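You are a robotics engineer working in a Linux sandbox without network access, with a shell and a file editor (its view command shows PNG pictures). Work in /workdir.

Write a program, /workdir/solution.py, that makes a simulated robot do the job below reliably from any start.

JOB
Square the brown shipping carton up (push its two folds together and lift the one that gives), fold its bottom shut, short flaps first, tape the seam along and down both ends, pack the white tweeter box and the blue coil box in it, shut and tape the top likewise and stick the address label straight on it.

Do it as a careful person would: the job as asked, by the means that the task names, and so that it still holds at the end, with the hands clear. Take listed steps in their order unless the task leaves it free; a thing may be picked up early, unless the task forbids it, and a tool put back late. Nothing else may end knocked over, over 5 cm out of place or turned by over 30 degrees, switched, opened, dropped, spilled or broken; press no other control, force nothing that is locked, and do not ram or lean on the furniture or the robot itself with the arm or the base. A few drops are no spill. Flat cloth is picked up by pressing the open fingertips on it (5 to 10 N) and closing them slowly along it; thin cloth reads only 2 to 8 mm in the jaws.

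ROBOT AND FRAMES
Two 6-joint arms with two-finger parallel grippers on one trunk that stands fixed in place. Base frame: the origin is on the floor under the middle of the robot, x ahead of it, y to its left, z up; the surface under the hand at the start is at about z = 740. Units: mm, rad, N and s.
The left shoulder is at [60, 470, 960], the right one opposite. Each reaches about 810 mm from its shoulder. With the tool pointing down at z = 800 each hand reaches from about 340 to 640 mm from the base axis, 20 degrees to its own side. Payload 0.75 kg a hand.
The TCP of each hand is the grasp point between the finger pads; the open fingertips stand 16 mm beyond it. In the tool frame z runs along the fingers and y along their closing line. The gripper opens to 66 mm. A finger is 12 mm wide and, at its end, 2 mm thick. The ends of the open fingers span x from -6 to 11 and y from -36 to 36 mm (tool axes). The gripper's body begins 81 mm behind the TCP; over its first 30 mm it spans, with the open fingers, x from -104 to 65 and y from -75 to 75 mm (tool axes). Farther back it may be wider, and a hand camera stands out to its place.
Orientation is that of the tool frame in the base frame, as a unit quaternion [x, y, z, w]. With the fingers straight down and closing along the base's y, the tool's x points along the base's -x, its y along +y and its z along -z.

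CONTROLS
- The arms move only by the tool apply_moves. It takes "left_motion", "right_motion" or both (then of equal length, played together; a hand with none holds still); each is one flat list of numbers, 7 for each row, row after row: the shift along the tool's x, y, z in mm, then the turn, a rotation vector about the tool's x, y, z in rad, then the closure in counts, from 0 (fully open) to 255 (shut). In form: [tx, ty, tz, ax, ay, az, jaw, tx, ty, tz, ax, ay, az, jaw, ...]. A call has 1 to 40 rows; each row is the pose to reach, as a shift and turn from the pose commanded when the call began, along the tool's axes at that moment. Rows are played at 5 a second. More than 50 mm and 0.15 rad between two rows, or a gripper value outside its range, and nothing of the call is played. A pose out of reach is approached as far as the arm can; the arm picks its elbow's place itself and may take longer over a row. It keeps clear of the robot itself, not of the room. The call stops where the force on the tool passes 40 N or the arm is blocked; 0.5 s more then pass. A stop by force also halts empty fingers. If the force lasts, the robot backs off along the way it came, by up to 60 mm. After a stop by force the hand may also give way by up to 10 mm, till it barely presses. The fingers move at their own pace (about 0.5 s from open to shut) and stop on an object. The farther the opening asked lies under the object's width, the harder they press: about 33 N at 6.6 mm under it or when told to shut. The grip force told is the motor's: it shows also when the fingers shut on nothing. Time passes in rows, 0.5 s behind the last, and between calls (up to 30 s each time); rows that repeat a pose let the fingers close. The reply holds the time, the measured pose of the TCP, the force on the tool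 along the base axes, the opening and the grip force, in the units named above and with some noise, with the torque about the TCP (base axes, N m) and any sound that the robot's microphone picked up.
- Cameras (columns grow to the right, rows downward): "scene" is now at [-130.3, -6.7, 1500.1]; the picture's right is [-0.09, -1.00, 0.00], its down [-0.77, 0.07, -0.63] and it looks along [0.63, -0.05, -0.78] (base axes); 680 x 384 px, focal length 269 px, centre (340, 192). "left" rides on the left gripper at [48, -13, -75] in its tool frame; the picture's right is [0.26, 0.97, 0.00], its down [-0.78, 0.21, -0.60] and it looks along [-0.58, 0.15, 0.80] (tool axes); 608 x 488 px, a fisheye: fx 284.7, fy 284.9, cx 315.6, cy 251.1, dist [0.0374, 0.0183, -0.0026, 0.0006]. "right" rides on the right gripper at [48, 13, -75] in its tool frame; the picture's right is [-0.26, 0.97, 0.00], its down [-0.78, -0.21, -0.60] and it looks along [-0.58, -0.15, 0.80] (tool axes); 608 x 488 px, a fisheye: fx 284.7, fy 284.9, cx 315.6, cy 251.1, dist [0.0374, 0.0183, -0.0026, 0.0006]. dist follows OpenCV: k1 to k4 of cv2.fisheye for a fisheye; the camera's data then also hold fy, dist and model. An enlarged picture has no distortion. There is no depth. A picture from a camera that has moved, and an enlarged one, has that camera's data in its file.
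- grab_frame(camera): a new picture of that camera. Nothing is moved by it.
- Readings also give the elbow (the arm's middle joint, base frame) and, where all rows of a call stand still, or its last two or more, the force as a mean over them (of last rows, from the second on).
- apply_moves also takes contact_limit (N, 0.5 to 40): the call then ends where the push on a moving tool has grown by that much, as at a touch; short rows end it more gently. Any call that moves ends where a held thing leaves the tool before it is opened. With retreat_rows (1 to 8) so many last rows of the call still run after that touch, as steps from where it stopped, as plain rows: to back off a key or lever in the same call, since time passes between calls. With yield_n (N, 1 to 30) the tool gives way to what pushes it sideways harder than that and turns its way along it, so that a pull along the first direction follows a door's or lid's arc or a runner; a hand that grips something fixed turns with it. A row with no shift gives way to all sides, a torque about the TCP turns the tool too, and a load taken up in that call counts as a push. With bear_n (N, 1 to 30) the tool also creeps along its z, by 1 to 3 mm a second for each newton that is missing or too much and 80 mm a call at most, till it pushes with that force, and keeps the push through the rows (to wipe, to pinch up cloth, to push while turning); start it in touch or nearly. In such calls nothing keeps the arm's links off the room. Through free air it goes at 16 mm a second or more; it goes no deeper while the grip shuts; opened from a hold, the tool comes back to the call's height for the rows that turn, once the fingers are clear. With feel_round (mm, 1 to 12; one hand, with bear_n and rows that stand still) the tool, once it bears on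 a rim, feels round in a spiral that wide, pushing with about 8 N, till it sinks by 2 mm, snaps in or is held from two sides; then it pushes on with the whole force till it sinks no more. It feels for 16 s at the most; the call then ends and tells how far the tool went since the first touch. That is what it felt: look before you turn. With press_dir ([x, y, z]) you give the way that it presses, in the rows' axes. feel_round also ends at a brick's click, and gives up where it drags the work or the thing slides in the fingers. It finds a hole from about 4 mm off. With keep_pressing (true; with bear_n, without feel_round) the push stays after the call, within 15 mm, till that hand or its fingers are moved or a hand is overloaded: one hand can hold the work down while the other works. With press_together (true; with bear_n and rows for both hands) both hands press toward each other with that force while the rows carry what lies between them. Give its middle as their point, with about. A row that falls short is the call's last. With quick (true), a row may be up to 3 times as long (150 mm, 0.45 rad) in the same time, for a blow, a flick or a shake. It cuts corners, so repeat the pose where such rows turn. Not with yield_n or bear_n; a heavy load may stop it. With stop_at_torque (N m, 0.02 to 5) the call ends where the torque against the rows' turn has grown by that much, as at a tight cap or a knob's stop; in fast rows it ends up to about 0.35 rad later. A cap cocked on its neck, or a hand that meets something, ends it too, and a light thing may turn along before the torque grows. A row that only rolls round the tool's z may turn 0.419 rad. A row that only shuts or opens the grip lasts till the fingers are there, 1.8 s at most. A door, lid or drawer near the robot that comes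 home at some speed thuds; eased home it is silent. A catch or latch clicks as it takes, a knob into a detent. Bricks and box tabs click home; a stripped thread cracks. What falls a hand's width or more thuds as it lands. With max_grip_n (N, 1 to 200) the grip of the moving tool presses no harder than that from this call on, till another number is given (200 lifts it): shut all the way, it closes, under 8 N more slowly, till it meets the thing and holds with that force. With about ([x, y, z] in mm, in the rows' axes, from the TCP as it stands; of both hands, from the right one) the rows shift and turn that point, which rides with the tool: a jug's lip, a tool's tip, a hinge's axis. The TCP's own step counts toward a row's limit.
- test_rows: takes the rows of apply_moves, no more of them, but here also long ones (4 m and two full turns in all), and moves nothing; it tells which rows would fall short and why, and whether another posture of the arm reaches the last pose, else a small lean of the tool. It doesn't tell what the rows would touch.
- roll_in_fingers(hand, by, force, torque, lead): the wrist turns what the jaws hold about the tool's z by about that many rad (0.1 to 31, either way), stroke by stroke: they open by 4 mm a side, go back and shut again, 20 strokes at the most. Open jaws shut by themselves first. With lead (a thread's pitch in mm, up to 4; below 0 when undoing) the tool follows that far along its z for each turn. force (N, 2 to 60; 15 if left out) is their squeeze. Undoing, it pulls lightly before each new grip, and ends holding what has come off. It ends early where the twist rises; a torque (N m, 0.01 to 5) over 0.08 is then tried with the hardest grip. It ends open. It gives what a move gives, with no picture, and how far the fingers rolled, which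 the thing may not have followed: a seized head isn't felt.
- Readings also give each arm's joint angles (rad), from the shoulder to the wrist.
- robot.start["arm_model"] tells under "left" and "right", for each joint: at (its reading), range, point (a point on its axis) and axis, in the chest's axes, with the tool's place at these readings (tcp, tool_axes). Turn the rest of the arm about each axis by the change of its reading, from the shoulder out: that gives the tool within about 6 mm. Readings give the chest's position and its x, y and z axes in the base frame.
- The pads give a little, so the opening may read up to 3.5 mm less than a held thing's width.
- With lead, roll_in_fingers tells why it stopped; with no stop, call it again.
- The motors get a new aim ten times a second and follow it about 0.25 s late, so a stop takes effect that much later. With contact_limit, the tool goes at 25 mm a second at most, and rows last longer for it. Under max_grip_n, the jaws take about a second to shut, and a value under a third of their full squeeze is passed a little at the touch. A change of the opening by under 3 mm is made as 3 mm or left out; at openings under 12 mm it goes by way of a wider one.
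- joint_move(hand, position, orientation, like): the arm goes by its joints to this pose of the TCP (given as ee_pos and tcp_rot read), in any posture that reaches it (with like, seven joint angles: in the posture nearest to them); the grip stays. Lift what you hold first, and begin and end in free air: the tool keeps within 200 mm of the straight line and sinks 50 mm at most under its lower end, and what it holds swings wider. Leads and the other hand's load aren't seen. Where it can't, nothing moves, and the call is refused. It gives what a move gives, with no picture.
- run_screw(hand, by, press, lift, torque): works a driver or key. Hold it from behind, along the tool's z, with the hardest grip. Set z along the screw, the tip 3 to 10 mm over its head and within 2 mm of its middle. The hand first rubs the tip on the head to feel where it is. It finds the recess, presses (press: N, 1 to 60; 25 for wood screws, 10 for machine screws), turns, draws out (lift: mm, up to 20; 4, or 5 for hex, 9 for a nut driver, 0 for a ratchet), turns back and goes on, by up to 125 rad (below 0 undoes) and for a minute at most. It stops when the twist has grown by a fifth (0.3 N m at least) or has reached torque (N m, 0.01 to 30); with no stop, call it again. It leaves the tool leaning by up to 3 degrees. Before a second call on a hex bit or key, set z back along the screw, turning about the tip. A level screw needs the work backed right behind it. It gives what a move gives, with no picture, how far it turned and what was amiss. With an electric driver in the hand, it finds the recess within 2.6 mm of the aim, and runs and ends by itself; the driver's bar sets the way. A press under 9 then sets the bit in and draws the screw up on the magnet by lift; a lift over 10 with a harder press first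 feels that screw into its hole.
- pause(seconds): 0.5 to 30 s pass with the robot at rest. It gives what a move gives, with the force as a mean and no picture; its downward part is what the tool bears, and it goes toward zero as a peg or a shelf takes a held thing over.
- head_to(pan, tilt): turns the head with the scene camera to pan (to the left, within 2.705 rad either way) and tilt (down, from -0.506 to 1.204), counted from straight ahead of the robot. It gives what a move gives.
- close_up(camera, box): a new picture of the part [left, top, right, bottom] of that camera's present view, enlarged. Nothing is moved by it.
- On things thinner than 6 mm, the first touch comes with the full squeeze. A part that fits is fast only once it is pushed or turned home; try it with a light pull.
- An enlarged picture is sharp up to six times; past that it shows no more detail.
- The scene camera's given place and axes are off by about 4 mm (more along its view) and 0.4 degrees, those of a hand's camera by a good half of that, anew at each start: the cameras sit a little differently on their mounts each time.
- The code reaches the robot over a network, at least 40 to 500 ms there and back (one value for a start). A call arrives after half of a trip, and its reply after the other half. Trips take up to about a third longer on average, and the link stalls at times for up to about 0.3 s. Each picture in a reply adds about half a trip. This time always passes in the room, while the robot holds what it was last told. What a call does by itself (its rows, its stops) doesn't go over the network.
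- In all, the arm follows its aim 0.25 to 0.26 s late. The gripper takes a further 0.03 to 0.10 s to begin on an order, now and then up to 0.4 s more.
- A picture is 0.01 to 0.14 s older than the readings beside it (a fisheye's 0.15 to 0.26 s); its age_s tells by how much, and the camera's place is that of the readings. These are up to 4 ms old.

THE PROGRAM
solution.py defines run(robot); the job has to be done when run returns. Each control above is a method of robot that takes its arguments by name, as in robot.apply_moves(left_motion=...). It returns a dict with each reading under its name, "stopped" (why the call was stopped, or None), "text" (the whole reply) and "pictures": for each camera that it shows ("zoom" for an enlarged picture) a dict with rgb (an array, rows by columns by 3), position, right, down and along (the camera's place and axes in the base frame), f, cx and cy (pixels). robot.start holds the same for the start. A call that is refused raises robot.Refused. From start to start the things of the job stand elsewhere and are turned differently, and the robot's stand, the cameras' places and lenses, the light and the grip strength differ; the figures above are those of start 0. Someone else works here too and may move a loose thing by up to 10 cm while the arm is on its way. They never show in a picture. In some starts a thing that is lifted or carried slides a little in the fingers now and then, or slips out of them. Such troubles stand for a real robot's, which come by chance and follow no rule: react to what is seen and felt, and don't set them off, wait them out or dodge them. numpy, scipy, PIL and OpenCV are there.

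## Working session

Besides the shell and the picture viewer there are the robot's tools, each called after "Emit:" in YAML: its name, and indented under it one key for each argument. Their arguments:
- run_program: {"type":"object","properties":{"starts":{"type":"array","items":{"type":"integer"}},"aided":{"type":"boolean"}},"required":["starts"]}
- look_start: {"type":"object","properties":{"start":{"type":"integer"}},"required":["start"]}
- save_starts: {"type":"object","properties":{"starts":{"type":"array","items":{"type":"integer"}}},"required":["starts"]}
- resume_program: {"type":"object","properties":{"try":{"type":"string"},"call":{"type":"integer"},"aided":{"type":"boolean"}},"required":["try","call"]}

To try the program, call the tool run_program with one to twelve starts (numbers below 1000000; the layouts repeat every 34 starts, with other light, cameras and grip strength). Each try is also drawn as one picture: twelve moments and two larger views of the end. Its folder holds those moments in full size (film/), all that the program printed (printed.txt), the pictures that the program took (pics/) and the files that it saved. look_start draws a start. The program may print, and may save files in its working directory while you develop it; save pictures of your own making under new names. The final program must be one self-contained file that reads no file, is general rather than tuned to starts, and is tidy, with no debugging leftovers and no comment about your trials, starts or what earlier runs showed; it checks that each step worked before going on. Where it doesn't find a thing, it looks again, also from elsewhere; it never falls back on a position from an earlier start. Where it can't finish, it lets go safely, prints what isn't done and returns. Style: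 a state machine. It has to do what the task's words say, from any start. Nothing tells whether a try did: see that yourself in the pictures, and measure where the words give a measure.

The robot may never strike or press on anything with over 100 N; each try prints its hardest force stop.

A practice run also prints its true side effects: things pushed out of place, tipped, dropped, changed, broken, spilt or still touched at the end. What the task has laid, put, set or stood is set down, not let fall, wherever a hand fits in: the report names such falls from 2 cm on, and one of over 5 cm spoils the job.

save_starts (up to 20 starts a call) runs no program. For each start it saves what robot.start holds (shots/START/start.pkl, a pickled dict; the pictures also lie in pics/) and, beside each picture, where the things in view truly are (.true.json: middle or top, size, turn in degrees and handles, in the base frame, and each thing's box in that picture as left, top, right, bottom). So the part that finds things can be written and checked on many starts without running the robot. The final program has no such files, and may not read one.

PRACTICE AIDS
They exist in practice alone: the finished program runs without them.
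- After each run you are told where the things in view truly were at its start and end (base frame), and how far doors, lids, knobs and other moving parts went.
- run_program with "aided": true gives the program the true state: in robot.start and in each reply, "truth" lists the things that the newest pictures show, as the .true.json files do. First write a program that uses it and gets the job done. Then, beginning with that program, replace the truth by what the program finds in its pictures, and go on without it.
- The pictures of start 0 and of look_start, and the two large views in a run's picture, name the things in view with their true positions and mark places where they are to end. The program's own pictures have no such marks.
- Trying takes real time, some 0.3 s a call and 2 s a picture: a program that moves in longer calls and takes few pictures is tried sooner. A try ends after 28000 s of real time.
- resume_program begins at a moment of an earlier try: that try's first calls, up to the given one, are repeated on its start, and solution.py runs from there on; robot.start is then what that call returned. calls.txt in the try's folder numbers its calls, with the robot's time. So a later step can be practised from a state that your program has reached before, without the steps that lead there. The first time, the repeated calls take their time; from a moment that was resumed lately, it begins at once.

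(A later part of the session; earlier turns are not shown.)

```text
truly, parts that move: brown shipping carton front bottom flap turns from 90 (shut) to 0 (open) degrees: 0 at the start, -0.2 to 0.3 on the way, -0.2 at the end; brown shipping carton left bottom flap turns from 90 (shut) to 0 (open) degrees: 0 at the start, 0 to 0.5 on the way, 0.5 at the end; brown shipping carton back bottom flap turns from 90 (shut) to 0 (open) degrees: 0 at the start, 0 to 0.5 on the way, 0.5 at the end; brown shipping carton left wall turns from 90 (shut) to 0 (open) degrees: 2 at the start, 2 to 2.5 on the way, 2 at the end; brown shipping carton back wall turns from 90 (shut) to 0 (open) degrees: 178 at the start, 177.5 to 178 on the way, 178 at the end; brown shipping carton left top flap turns from 90 (shut) to 0 (open) degrees: 0 at the start, -0.2 to 0 on the way, -0.2 at the end; brown shipping carton front top flap turns from 90 (shut) to 0 (open) degrees: 0 at the start, 0 to 0.4 on the way, 0.4 at the end; brown shipping carton back top flap turns from 90 (shut) to 0 (open) degrees: 0 at the start, 0 to 0.3 on the way, 0.3 at the end
survey 0 | make_room 60 | lay_out 78 | push_open 92 | push_open: the folds were missed
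push_open 130 | push_open: the carton is out of reach
push_open 135 | push_open: the carton is out of reach
Not done: square the carton, shut the bottom, pack the boxes, shut the top, stick the label on straight, put the tray back.
calls 136

start 12: the program ran to its end; ended at 524 s after 258 calls; force stops 0; side effects: ship tray was pushed out of place; picture: runs/102_start12/film.png
truly, at the start (base frame, mm): white tweeter box middle [329.0, -28.0, 769.0], turned 88.0 degrees; brown shipping carton inside top [424.0, -372.0, 818.0], turned 85.0 degrees; blue coil box middle [328.0, 62.0, 765.0], turned 92.0 degrees; address label middle [465.0, 41.0, 815.0], turned -83.0 degrees; orange parts tray middle [328.0, 17.0, 746.0], turned 90.0 degrees; brown shipping carton right top flap middle [309.0, -177.0, 744.0], turned to -0.0 degrees (shut 90.0, open 0.0); brown shipping carton back top flap middle [303.0, -212.0, 751.0], turned to 0.0 degrees (shut 90.0, open 0.0); label feeder middle [491.0, 44.0, 777.0], turned -83.0 degrees; brown shipping carton left wall middle [376.0, -404.0, 748.0], turned to 2.0 degrees (shut 90.0, open 0.0); brown shipping carton left top flap middle [292.0, -397.0, 748.0], turned to 0.0 degrees (shut 90.0, open 0.0); brown shipping carton front top flap middle [291.0, -361.0, 742.0], turned to 0.0 degrees (shut 90.0, open 0.0); brown shipping carton back wall middle [391.0, -219.0, 751.0], turned to 178.0 degrees (shut 90.0, open 0.0); brown shipping carton left bottom flap middle [461.0, -410.0, 748.0], turned to 0.0 degrees (shut 90.0, open 0.0); brown shipping carton front bottom flap middle [468.0, -376.0, 742.0], turned to 0.0 degrees (shut 90.0, open 0.0); brown shipping carton back bottom flap middle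 [480.0, -226.0, 751.0], turned to 0.0 degrees (shut 90.0, open 0.0); red tape gun middle [369.0, -682.0, 769.0], turned 19.0 degrees
truly, at the end (base frame, mm): brown shipping carton middle [270.0, -211.0, 742.0], turned -35.0 degrees; white tweeter box middle [328.0, 48.0, 769.0], turned 87.0 degrees; brown shipping carton inside top [245.0, -248.0, 818.0], turned -35.0 degrees; blue coil box middle [329.0, 143.0, 765.0], turned 91.0 degrees; address label middle [465.0, 41.0, 815.0], turned -83.0 degrees; red tape gun middle [369.0, -682.0, 769.0], turned 19.0 degrees; orange parts tray middle [328.0, 97.0, 746.0], turned 89.0 degrees; label feeder middle [491.0, 44.0, 777.0], turned -83.0 degrees
truly, parts that move: brown shipping carton right top flap turns from 90 (shut) to 0 (open) degrees: -0 at the start, -0 to -0 on the way, -0 at the end; brown shipping carton back top flap turns from 90 (shut) to 0 (open) degrees: 0 at the start, 0 to 0.6 on the way, 0.5 at the end; brown shipping carton left wall turns from 90 (shut) to 0 (open) degrees: 2 at the start, 2 to 2 on the way, 2 at the end; brown shipping carton left top flap turns from 90 (shut) to 0 (open) degrees: 0 at the start, 0 to 0.4 on the way, 0.4 at the end; brown shipping carton front top flap turns from 90 (shut) to 0 (open) degrees: 0 at the start, 0 to 0 on the way, 0 at the end; brown shipping carton back wall turns from 90 (shut) to 0 (open) degrees: 178 at the start, 178 to 178 on the way, 178 at the end; brown shipping carton left bottom flap turns from 90 (shut) to 0 (open) degrees: 0 at the start, 0 to 0 on the way, 0 at the end; brown shipping carton front bottom flap turns from 90 (shut) to 0 (open) degrees: 0 at the start, 0 to 0 on the way, 0 at the end
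survey 0 | make_room 60 | lay_out 78 | lay_out: the flat carton does not come to its spot
lay_out 206 | lay_out: there is no room to move the carton
lay_out 255 | lay_out: there is no room to move the carton
Not done: square the carton, shut the bottom, pack the boxes, shut the top, stick the label on straight, put the tray back.
calls 258

start 13: the program ran to its end; ended at 2112 s after 874 calls; force stops 1, the hardest at 40 N; side effects: none; picture: runs/102_start13/film.png
truly, at the start (base frame, mm): brown shipping carton middle [377.0, -223.0, 742.0], turned -97.0 degrees; white tweeter box middle [327.0, 72.0, 769.0], turned -93.0 degrees; brown shipping carton inside top [333.0, -217.0, 818.0], turned -97.0 degrees; blue coil box middle [326.0, -18.0, 765.0], turned -89.0 degrees; address label middle [490.0, -5.0, 815.0], turned -83.0 degrees; orange parts tray middle [326.0, 27.0, 746.0], turned -91.0 degrees; brown shipping carton left wall middle [381.0, -188.0, 748.0], turned to 2.0 degrees (shut 90.0, open 0.0); brown shipping carton left bottom flap middle [297.0, -178.0, 748.0], turned to 0.0 degrees (shut 90.0, open 0.0); brown shipping carton front bottom flap middle [289.0, -212.0, 742.0], turned to 0.0 degrees (shut 90.0, open 0.0); brown shipping carton back wall middle [360.0, -371.0, 751.0], turned to 178.0 degrees (shut 90.0, open 0.0); brown shipping carton back bottom flap middle [272.0, -361.0, 751.0], turned to 0.0 degrees (shut 90.0, open 0.0); brown shipping carton left top flap middle [466.0, -197.0, 748.0], turned to 0.0 degrees (shut 90.0, open 0.0); brown shipping carton front top flap middle [465.0, -233.0, 742.0], turned to 0.0 degrees (shut 90.0, open 0.0); label feeder middle [516.0, -2.0, 777.0], turned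 -83.0 degrees; brown shipping carton back top flap middle [448.0, -382.0, 751.0], turned to 0.0 degrees (shut 90.0, open 0.0)
truly, at the end (base frame, mm): brown shipping carton middle [420.0, -201.0, 792.0], turned -96.0 degrees; address label middle [324.0, -189.0, 845.0], turned 174.0 degrees; red tape gun middle [409.0, -636.0, 769.0], turned 1.0 degrees; orange parts tray middle [323.0, 24.0, 746.0], turned -93.0 degrees; brown shipping carton left wall middle [355.0, -84.0, 792.0], turned to 88.1 degrees (shut 90.0, open 0.0); brown shipping carton left top flap middle [352.0, -122.0, 839.0], turned to 90.0 degrees (shut 90.0, open 0.0); lid middle [-130.0, -730.0, 973.0], turned 90.0 degrees; label feeder middle [516.0, -2.0, 777.0], turned -83.0 degrees
truly, parts that move: brown shipping carton left wall turns from 90 (shut) to 0 (open) degrees: 2 at the start, 2 to 135 on the way, 88.1 at the end; brown shipping carton left bottom flap turns from 90 (shut) to 0 (open) degrees: 0 at the start, 0 to 161 on the way, 89.7 at the end; brown shipping carton front bottom flap turns from 90 (shut) to 0 (open) degrees: 0 at the start, 0 to 90.3 on the way, 90 at the end; brown shipping carton back wall turns from 90 (shut) to 0 (open) degrees: 178 at the start, 45 to 178 on the way, 91.9 at the end; brown shipping carton back bottom flap turns from 90 (shut) to 0 (open) degrees: 0 at the start, -31.6 to 90.3 on the way, 90 at the end; brown shipping carton left top flap turns from 90 (shut) to 0 (open) degrees: 0 at the start, 0 to 156 on the way, 90 at the end; brown shipping carton front top flap turns from 90 (shut) to 0 (open) degrees: 0 at the start, -3.5 to 90.3 on the way, 90 at the end; brown shipping carton back top flap turns from 90 (shut) to 0 (open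) degrees: 0 at the start, -31.2 to 90.3 on the way, 90.3 at the end
survey 0 | make_room 61 | make_room: stopped in row 8 (left hand): the held thing left the tool; the commanded pose is now the measured one
make_room 75 | lay_out 93 | push_open 106 | overbend 140 | stand_up 151 | fold_short 177 | fold_long 193 | take_gun 221 | tape 230 | check_tape 251 | hold_flaps 255 | take_gun 329 | tape 338 | check_tape 359 | lay_over 363 | stand_up2 383 | pack2 409 | pack2 443 | fold_short2 459 | fold_short: stopped in row 2 (left hand): the force on the tool passed its limit at 40 N (the readings are from after the stop); the commanded pose is now the measured one
fold_short2 492 | fold_long2 524 | take_gun2 551 | tape2 560 | check_tape2 581 | check_tape: the tape does not run down the end
hold_flaps2 585 | take_gun2 600 | tape2 609 | check_tape2 630 | check_tape: the tape does not run down the end
hold_flaps2 634 | take_gun2 649 | tape2 658 | check_tape2 679 | hold_flaps2 683 | take_gun2 758 | tape2 767 | check_tape2 788 | take_label2 792 | lay_label2 806 | press_label2 829 | tidy_up2 859 | The job is done.
calls 874

start 15: the program ran to its end; ended at 423 s after 194 calls; force stops 2, the hardest at 40 N; side effects: ship tray was pushed out of place; picture: runs/102_start15/film.png
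truly, at the start (base frame, mm): white tweeter box middle [335.0, -65.0, 769.0], turned 96.0 degrees; brown shipping carton inside top [411.0, -275.0, 818.0], turned -127.0 degrees; blue coil box middle [322.0, 24.0, 765.0], turned 100.0 degrees; address label middle [498.0, 46.0, 815.0], turned -63.0 degrees; orange parts tray middle [329.0, -20.0, 746.0], turned 98.0 degrees; label feeder middle [521.0, 58.0, 777.0], turned -63.0 degrees; brown shipping carton back bottom flap middle [285.0, -367.0, 751.0], turned to 0.0 degrees (shut 90.0, open 0.0); brown shipping carton front bottom flap middle [376.0, -248.0, 742.0], turned to 0.0 degrees (shut 90.0, open 0.0); brown shipping carton back wall middle [356.0, -421.0, 751.0], turned to 178.0 degrees (shut 90.0, open 0.0); brown shipping carton left bottom flap middle [400.0, -222.0, 748.0], turned to 0.0 degrees (shut 90.0, open 0.0); brown shipping carton right bottom flap middle [267.0, -398.0, 744.0], turned to -0.0 degrees (shut 90.0, open 0.0); brown shipping carton left wall middle [468.0, -274.0, 748.0], turned to 2.0 degrees (shut 90.0, open 0.0); brown shipping carton back top flap middle [426.0, -475.0, 751.0], turned to 0.0 degrees (shut 90.0, open 0.0); brown shipping carton front top flap middle [517.0, -356.0, 742.0], turned to 0.0 degrees (shut 90.0, open 0.0); brown shipping carton left top flap middle [535.0, -325.0, 748.0], turned to 0.0 degrees (shut 90.0, open 0.0); red grille cloth middle [736.0, 57.0, 761.0], its own corners [[753.0, 146.0, 741.0], [817.0, 50.0, 741.0], [637.0, 3.0, 741.0], [667.0, 51.0, 777.0]], 23% lying open
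truly, at the end (base frame, mm): brown shipping carton middle [347.0, -122.0, 742.0], turned -106.0 degrees; white tweeter box middle [333.0, 83.0, 769.0], turned 106.0 degrees; brown shipping carton inside top [304.0, -109.0, 819.0], turned -106.0 degrees; blue coil box middle [323.0, 160.0, 765.0], turned 99.0 degrees; address label middle [498.0, 46.0, 815.0], turned -63.0 degrees; red tape gun middle [419.0, -704.0, 769.0], turned 8.0 degrees; orange parts tray middle [328.0, 116.0, 746.0], turned 97.0 degrees; brown shipping carton left bottom flap middle [275.0, -64.0, 748.0], turned to 0.2 degrees (shut 90.0, open 0.0); label feeder middle [521.0, 58.0, 777.0], turned -63.0 degrees; lid middle [-130.0, -730.0, 973.0], turned 90.0 degrees; brown shipping carton front bottom flap middle [261.0, -97.0, 742.0], turned to -0.1 degrees (shut 90.0, open 0.0); brown shipping carton left wall middle [356.0, -88.0, 748.0], turned to 2.0 degrees (shut 90.0, open 0.0)
truly, parts that move: brown shipping carton back bottom flap turns from 90 (shut) to 0 (open) degrees: 0 at the start, 0 to 0.2 on the way, 0.2 at the end; brown shipping carton front bottom flap turns from 90 (shut) to 0 (open) degrees: 0 at the start, -0.1 to 0.1 on the way, -0.1 at the end; brown shipping carton back wall turns from 90 (shut) to 0 (open) degrees: 178 at the start, 176.7 to 178 on the way, 178 at the end; brown shipping carton left bottom flap turns from 90 (shut) to 0 (open) degrees: 0 at the start, 0 to 0.4 on the way, 0.2 at the end; brown shipping carton right bottom flap turns from 90 (shut) to 0 (open) degrees: -0 at the start, -0.1 to -0 on the way, -0.1 at the end; brown shipping carton left wall turns from 90 (shut) to 0 (open) degrees: 2 at the start, 2 to 3.3 on the way, 2 at the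 end; brown shipping carton back top flap turns from 90 (shut) to 0 (open) degrees: 0 at the start, 0 to 0.1 on the way, 0.1 at the end; brown shipping carton front top flap turns from 90 (shut) to 0 (open) degrees: 0 at the start, 0 to 0.2 on the way, 0.1 at the end
survey 0 | make_room 60 | lay_out 76 | push_open 114 | push_open: stopped in row 2 (right hand): the force on the tool passed its limit at 40 N (the readings are from after the stop); the commanded pose is now the measured one
push_open 153 | push_open: stopped in row 2 (right hand): the force on the tool passed its limit at 40 N (the readings are from after the stop); the commanded pose is now the measured one
push_open 189 | push_open: the carton is out of reach
Not done: square the carton, shut the bottom, pack the boxes, shut the top, stick the label on straight, put the tray back.
calls 194

start 19: the program ran to its end; ended at 1984 s after 935 calls; force stops 1, the hardest at 40 N; side effects: none; picture: runs/102_start19/film.png
truly, at the start (base frame, mm): white tweeter box middle [385.0, 25.0, 769.0], turned -92.0 degrees; brown shipping carton inside top [479.0, -331.0, 818.0], turned -102.0 degrees; blue coil box middle [385.0, -65.0, 765.0], turned -88.0 degrees; address label middle [549.0, -25.0, 815.0], turned -90.0 degrees; brown shipping carton back bottom flap middle [406.0, -469.0, 751.0], turned to 0.0 degrees (shut 90.0, open 0.0); brown shipping carton front bottom flap middle [436.0, -322.0, 742.0], turned to 0.0 degrees (shut 90.0, open 0.0); brown shipping carton left bottom flap middle [447.0, -288.0, 748.0], turned to 0.0 degrees (shut 90.0, open 0.0); brown shipping carton back wall middle [493.0, -487.0, 751.0], turned to 178.0 degrees (shut 90.0, open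 0.0); brown shipping carton left wall middle [530.0, -305.0, 748.0], turned to 2.0 degrees (shut 90.0, open 0.0); brown shipping carton back top flap middle [580.0, -505.0, 751.0], turned to 0.0 degrees (shut 90.0, open 0.0); brown shipping carton front top flap middle [610.0, -358.0, 742.0], turned to 0.0 degrees (shut 90.0, open 0.0); brown shipping carton left top flap middle [613.0, -322.0, 748.0], turned to 0.0 degrees (shut 90.0, open 0.0); red tape gun middle [480.0, -705.0, 769.0], turned 5.0 degrees
truly, at the end (base frame, mm): brown shipping carton middle [431.0, -224.0, 792.0], turned -92.0 degrees; address label middle [325.0, -224.0, 845.0], turned 179.0 degrees; red tape gun middle [489.0, -700.0, 769.0], turned 5.0 degrees; lid middle [-80.0, -780.0, 973.0], turned 90.0 degrees; orange parts tray middle [382.0, -14.0, 746.0], turned -92.0 degrees; spray can middle [-80.0, -780.0, 889.0], turned 90.0 degrees; brown shipping carton left wall middle [357.0, -110.0, 792.0], turned to 89.9 degrees (shut 90.0, open 0.0); brown shipping carton left top flap middle [356.0, -149.0, 839.0], turned to 90.0 degrees (shut 90.0, open 0.0)
truly, parts that move: brown shipping carton back bottom flap turns from 90 (shut) to 0 (open) degrees: 0 at the start, -30 to 90.3 on the way, 90 at the end; brown shipping carton front bottom flap turns from 90 (shut) to 0 (open) degrees: 0 at the start, 0 to 90.3 on the way, 90 at the end; brown shipping carton left bottom flap turns from 90 (shut) to 0 (open) degrees: 0 at the start, 0 to 160.4 on the way, 89.7 at the end; brown shipping carton back wall turns from 90 (shut) to 0 (open) degrees: 178 at the start, 45 to 178 on the way, 90.1 at the end; brown shipping carton left wall turns from 90 (shut) to 0 (open) degrees: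 2 at the start, 2 to 135 on the way, 89.9 at the end; brown shipping carton back top flap turns from 90 (shut) to 0 (open) degrees: 0 at the start, -31.4 to 91.1 on the way, 90.3 at the end; brown shipping carton front top flap turns from 90 (shut) to 0 (open) degrees: 0 at the start, -3.8 to 91 on the way, 90.2 at the end; brown shipping carton left top flap turns from 90 (shut) to 0 (open) degrees: 0 at the start, -1.5 to 157.3 on the way, 90 at the end
survey 0 | make_room 60 | lay_out 78 | push_open 182 | overbend 213 | stand_up 224 | fold_short 248 | fold_long 264 | take_gun 293 | tape 302 | tape: the right hand cannot follow its path
hold_flaps 318 | take_gun 361 | tape 370 | check_tape 391 | hold_flaps 395 | take_gun 466 | tape 475 | check_tape 496 | lay_over 500 | stand_up2 520 | pack2 544 | pack: the white box was missed
pack2 574 | pack2 590 | fold_short2 604 | fold_short: stopped in row 2 (left hand): the force on the tool passed its limit at 40 N (the readings are from after the stop); the commanded pose is now the measured one
fold_short2 640 | fold_long2 676 | take_gun2 706 | tape2 715 | check_tape2 736 | hold_flaps2 740 | take_gun2 815 | tape2 824 | check_tape2 845 | take_label2 849 | lay_label2 864 | press_label2 891 | tidy_up2 920 | The job is done.
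calls 935

start 25: the program ran to its end; ended at 252 s after 109 calls; force stops 0; side effects: ship tray was pushed out of place; picture: runs/102_start25/film.png
truly, at the start (base frame, mm): brown shipping carton middle [420.0, -355.0, 742.0], turned -90.0 degrees; white tweeter box middle [311.0, -151.0, 769.0], turned 88.0 degrees; brown shipping carton inside top [376.0, -355.0, 818.0], turned -90.0 degrees; blue coil box middle [311.0, -61.0, 765.0], turned 92.0 degrees; address label middle [499.0, -25.0, 815.0], turned -90.0 degrees; orange parts tray middle [311.0, -106.0, 746.0], turned 90.0 degrees; brown shipping carton back bottom flap middle [331.0, -505.0, 751.0], turned to 0.0 degrees (shut 90.0, open 0.0); brown shipping carton front bottom flap middle [331.0, -355.0, 742.0], turned to 0.0 degrees (shut 90.0, open 0.0); brown shipping carton left bottom flap middle [335.0, -320.0, 748.0], turned to 0.0 degrees (shut 90.0, open 0.0); label feeder middle [525.0, -25.0, 777.0], turned -90.0 degrees; brown shipping carton back wall middle [420.0, -505.0, 751.0], turned to 178.0 degrees (shut 90.0, open 0.0); brown shipping carton left wall middle [420.0, -320.0, 748.0], turned to 2.0 degrees (shut 90.0, open 0.0); brown shipping carton back top flap middle [509.0, -505.0, 751.0], turned to 0.0 degrees (shut 90.0, open 0.0); brown shipping carton front top flap middle [509.0, -355.0, 742.0], turned to 0.0 degrees (shut 90.0, open 0.0); brown shipping carton left top flap middle [505.0, -320.0, 748.0], turned to 0.0 degrees (shut 90.0, open 0.0); red tape gun middle [430.0, -705.0, 769.0], turned 5.0 degrees
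truly, at the end (base frame, mm): brown shipping carton middle [420.0, -355.0, 742.0], turned -90.0 degrees; white tweeter box middle [305.0, 15.0, 769.0], turned 88.0 degrees; brown shipping carton inside top [376.0, -355.0, 818.0], turned -90.0 degrees; blue coil box middle [305.0, 110.0, 765.0], turned 90.0 degrees; address label middle [499.0, -25.0, 815.0], turned -90.0 degrees; red tape gun middle [430.0, -705.0, 769.0], turned 5.0 degrees; orange parts tray middle [305.0, 63.0, 746.0], turned 88.0 degrees; brown shipping carton right bottom flap middle [335.0, -540.0, 744.0], turned to -0.0 degrees (shut 90.0, open 0.0); brown shipping carton back bottom flap middle [331.0, -505.0, 751.0], turned to 0.0 degrees (shut 90.0, open 0.0); brown shipping carton back wall middle [420.0, -505.0, 751.0], turned to 178.0 degrees (shut 90.0, open 0.0); brown shipping carton back top flap middle [509.0, -505.0, 751.0], turned to 0.0 degrees (shut 90.0, open 0.0); lid middle [-130.0, -780.0, 973.0], turned 90.0 degrees
truly, parts that move: brown shipping carton back bottom flap turns from 90 (shut) to 0 (open) degrees: 0 at the start, 0 to 0 on the way, 0 at the end; brown shipping carton front bottom flap turns from 90 (shut) to 0 (open) degrees: 0 at the start, 0 to 0 on the way, 0 at the end; brown shipping carton left bottom flap turns from 90 (shut) to 0 (open) degrees: 0 at the start, 0 to 0 on the way, 0 at the end; brown shipping carton back wall turns from 90 (shut) to 0 (open) degrees: 178 at the start, 178 to 178 on the way, 178 at the end; brown shipping carton left wall turns from 90 (shut) to 0 (open) degrees: 2 at the start, 2 to 2 on the way, 2 at the end; brown shipping carton back top flap turns from 90 (shut) to 0 (open) degrees: 0 at the start, 0 to 0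 on the way, 0 at the end; brown shipping carton front top flap turns from 90 (shut) to 0 (open) degrees: 0 at the start, 0 to 0 on the way, 0 at the end; brown shipping carton left top flap turns from 90 (shut) to 0 (open) degrees: 0 at the start, 0 to 0 on the way, 0 at the end
survey 0 | make_room 60 | make_room: stopped in row 8 (left hand): the held thing left the tool; the commanded pose is now the measured one
make_room 73 | make_room: stopped in row 10 (left hand): the held thing left the tool; the commanded pose is now the measured one
make_room 87 | lay_out 105 | lay_out: there is no room to move the carton
lay_out 106 | lay_out: there is no room to move the carton
lay_out 107 | lay_out: there is no room to move the carton
Not done: square the carton, shut the bottom, pack the boxes, shut the top, stick the label on straight, put the tray back.
calls 109

start 28: the program ran to its end; ended at 2146 s after 970 calls; force stops 2, the hardest at 40 N; side effects: none; picture: runs/102_start28/film.png
truly, at the start (base frame, mm): brown shipping carton middle [389.0, -291.0, 742.0], turned -93.0 degrees; white tweeter box middle [357.0, 91.0, 769.0], turned -98.0 degrees; brown shipping carton inside top [344.0, -288.0, 818.0], turned -93.0 degrees; blue coil box middle [347.0, 1.0, 765.0], turned -94.0 degrees; address label middle [502.0, 72.0, 815.0], turned -73.0 degrees; orange parts tray middle [352.0, 46.0, 746.0], turned -96.0 degrees; label feeder middle [527.0, 80.0, 777.0], turned -73.0 degrees; brown shipping carton left wall middle [391.0, -256.0, 748.0], turned to 2.0 degrees (shut 90.0, open 0.0); brown shipping carton left bottom flap middle [306.0, -251.0, 748.0], turned to 0.0 degrees (shut 90.0, open 0.0); brown shipping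 carton front bottom flap middle [300.0, -285.0, 742.0], turned to 0.0 degrees (shut 90.0, open 0.0); brown shipping carton left top flap middle [475.0, -261.0, 748.0], turned to 0.0 degrees (shut 90.0, open 0.0); brown shipping carton front top flap middle [477.0, -296.0, 742.0], turned to 0.0 degrees (shut 90.0, open 0.0); brown shipping carton back wall middle [380.0, -440.0, 751.0], turned to 178.0 degrees (shut 90.0, open 0.0); brown shipping carton back bottom flap middle [291.0, -435.0, 751.0], turned to 0.0 degrees (shut 90.0, open 0.0); brown shipping carton back top flap middle [469.0, -445.0, 751.0], turned to 0.0 degrees (shut 90.0, open 0.0); carton leaflet middle [726.0, -282.0, 873.0], turned -90.0 degrees
truly, at the end (base frame, mm): brown shipping carton middle [428.0, -198.0, 792.0], turned -95.0 degrees; address label middle [323.0, -192.0, 845.0], turned 175.0 degrees; red tape gun middle [422.0, -610.0, 769.0], turned -11.0 degrees; orange parts tray middle [351.0, 46.0, 746.0], turned -98.0 degrees; brown shipping carton left wall middle [360.0, -83.0, 792.0], turned to 87.7 degrees (shut 90.0, open 0.0); label feeder middle [527.0, 80.0, 777.0], turned -73.0 degrees; brown shipping carton left top flap middle [358.0, -121.0, 839.0], turned to 90.0 degrees (shut 90.0, open 0.0); lid middle [-130.0, -730.0, 973.0], turned 90.0 degrees
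truly, parts that move: brown shipping carton left wall turns from 90 (shut) to 0 (open) degrees: 2 at the start, 2 to 135 on the way, 87.7 at the end; brown shipping carton left bottom flap turns from 90 (shut) to 0 (open) degrees: 0 at the start, 0 to 159.7 on the way, 89.7 at the end; brown shipping carton front bottom flap turns from 90 (shut) to 0 (open) degrees: 0 at the start, 0 to 90.3 on the way, 90 at the end; brown shipping carton left top flap turns from 90 (shut) to 0 (open) degrees: 0 at the start, 0 to 156.3 on the way, 90 at the end; brown shipping carton front top flap turns from 90 (shut) to 0 (open) degrees: 0 at the start, -3.8 to 90.3 on the way, 90 at the end; brown shipping carton back wall turns from 90 (shut) to 0 (open) degrees: 178 at the start, 45 to 178 on the way, 92.3 at the end; brown shipping carton back bottom flap turns from 90 (shut) to 0 (open) degrees: 0 at the start, -31.7 to 90.3 on the way, 90 at the end; brown shipping carton back top flap turns from 90 (shut) to 0 (open) degrees: 0 at the start, -31.5 to 90.4 on the way, 90.3 at the end
survey 0 | make_room 60 | make_room: stopped in row 8 (left hand): the held thing left the tool; the commanded pose is now the measured one
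make_room 72 | lay_out 90 | push_open 103 | overbend 139 | stand_up 150 | fold_short 176 | fold_long 192 | take_gun 219 | tape 228 | check_tape 249 | check_tape: the tape does not run down the end
hold_flaps 253 | take_gun 265 | tape 274 | check_tape 295 | hold_flaps 299 | take_gun 375 | tape 384 | check_tape 405 | check_tape: the tape does not run down the end
hold_flaps 409 | take_gun 424 | tape 433 | check_tape 454 | lay_over 458 | stand_up2 480 | pack2 506 | pack2 540 | fold_short2 556 | fold_short: stopped in row 2 (left hand): the force on the tool passed its limit at 40 N (the readings are from after the stop); the commanded pose is now the measured one
fold_short2 591 | fold_short: stopped in row 2 (left hand): the force on the tool passed its limit at 40 N (the readings are from after the stop); the commanded pose is now the measured one
fold_short2 612 | fold_long2 646 | take_gun2 675 | tape2 684 | check_tape2 705 | check_tape: the tape does not run down the end
hold_flaps2 709 | take_gun2 724 | tape2 733 | check_tape2 754 | hold_flaps2 758 | take_gun2 853 | tape2 862 | check_tape2 883 | take_label2 887 | lay_label2 902 | press_label2 926 | tidy_up2 956 | The job is done.
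calls 970
```

```bash
cd /workdir; wc -l src/*; cat tools/lg.sh
```

```text
  245 src/a_geometry.py
  261 src/b_vision.py
  102 src/c_things.py
  194 src/d_rig.py
  261 src/e_scene.py
  211 src/f_plans.py
  193 src/g_planner.py
  411 src/h_job.py
  134 src/z_dev.py
 2012 total
#!/bin/bash
# lg.sh [run-glob] [from-regex] : log of the latest (or given) run
cd /workdir; d=$(ls -d runs/${1:-}* | tail -1); echo $d; sed -n "/${2:-.}/,\$p" $d/log.txt
```

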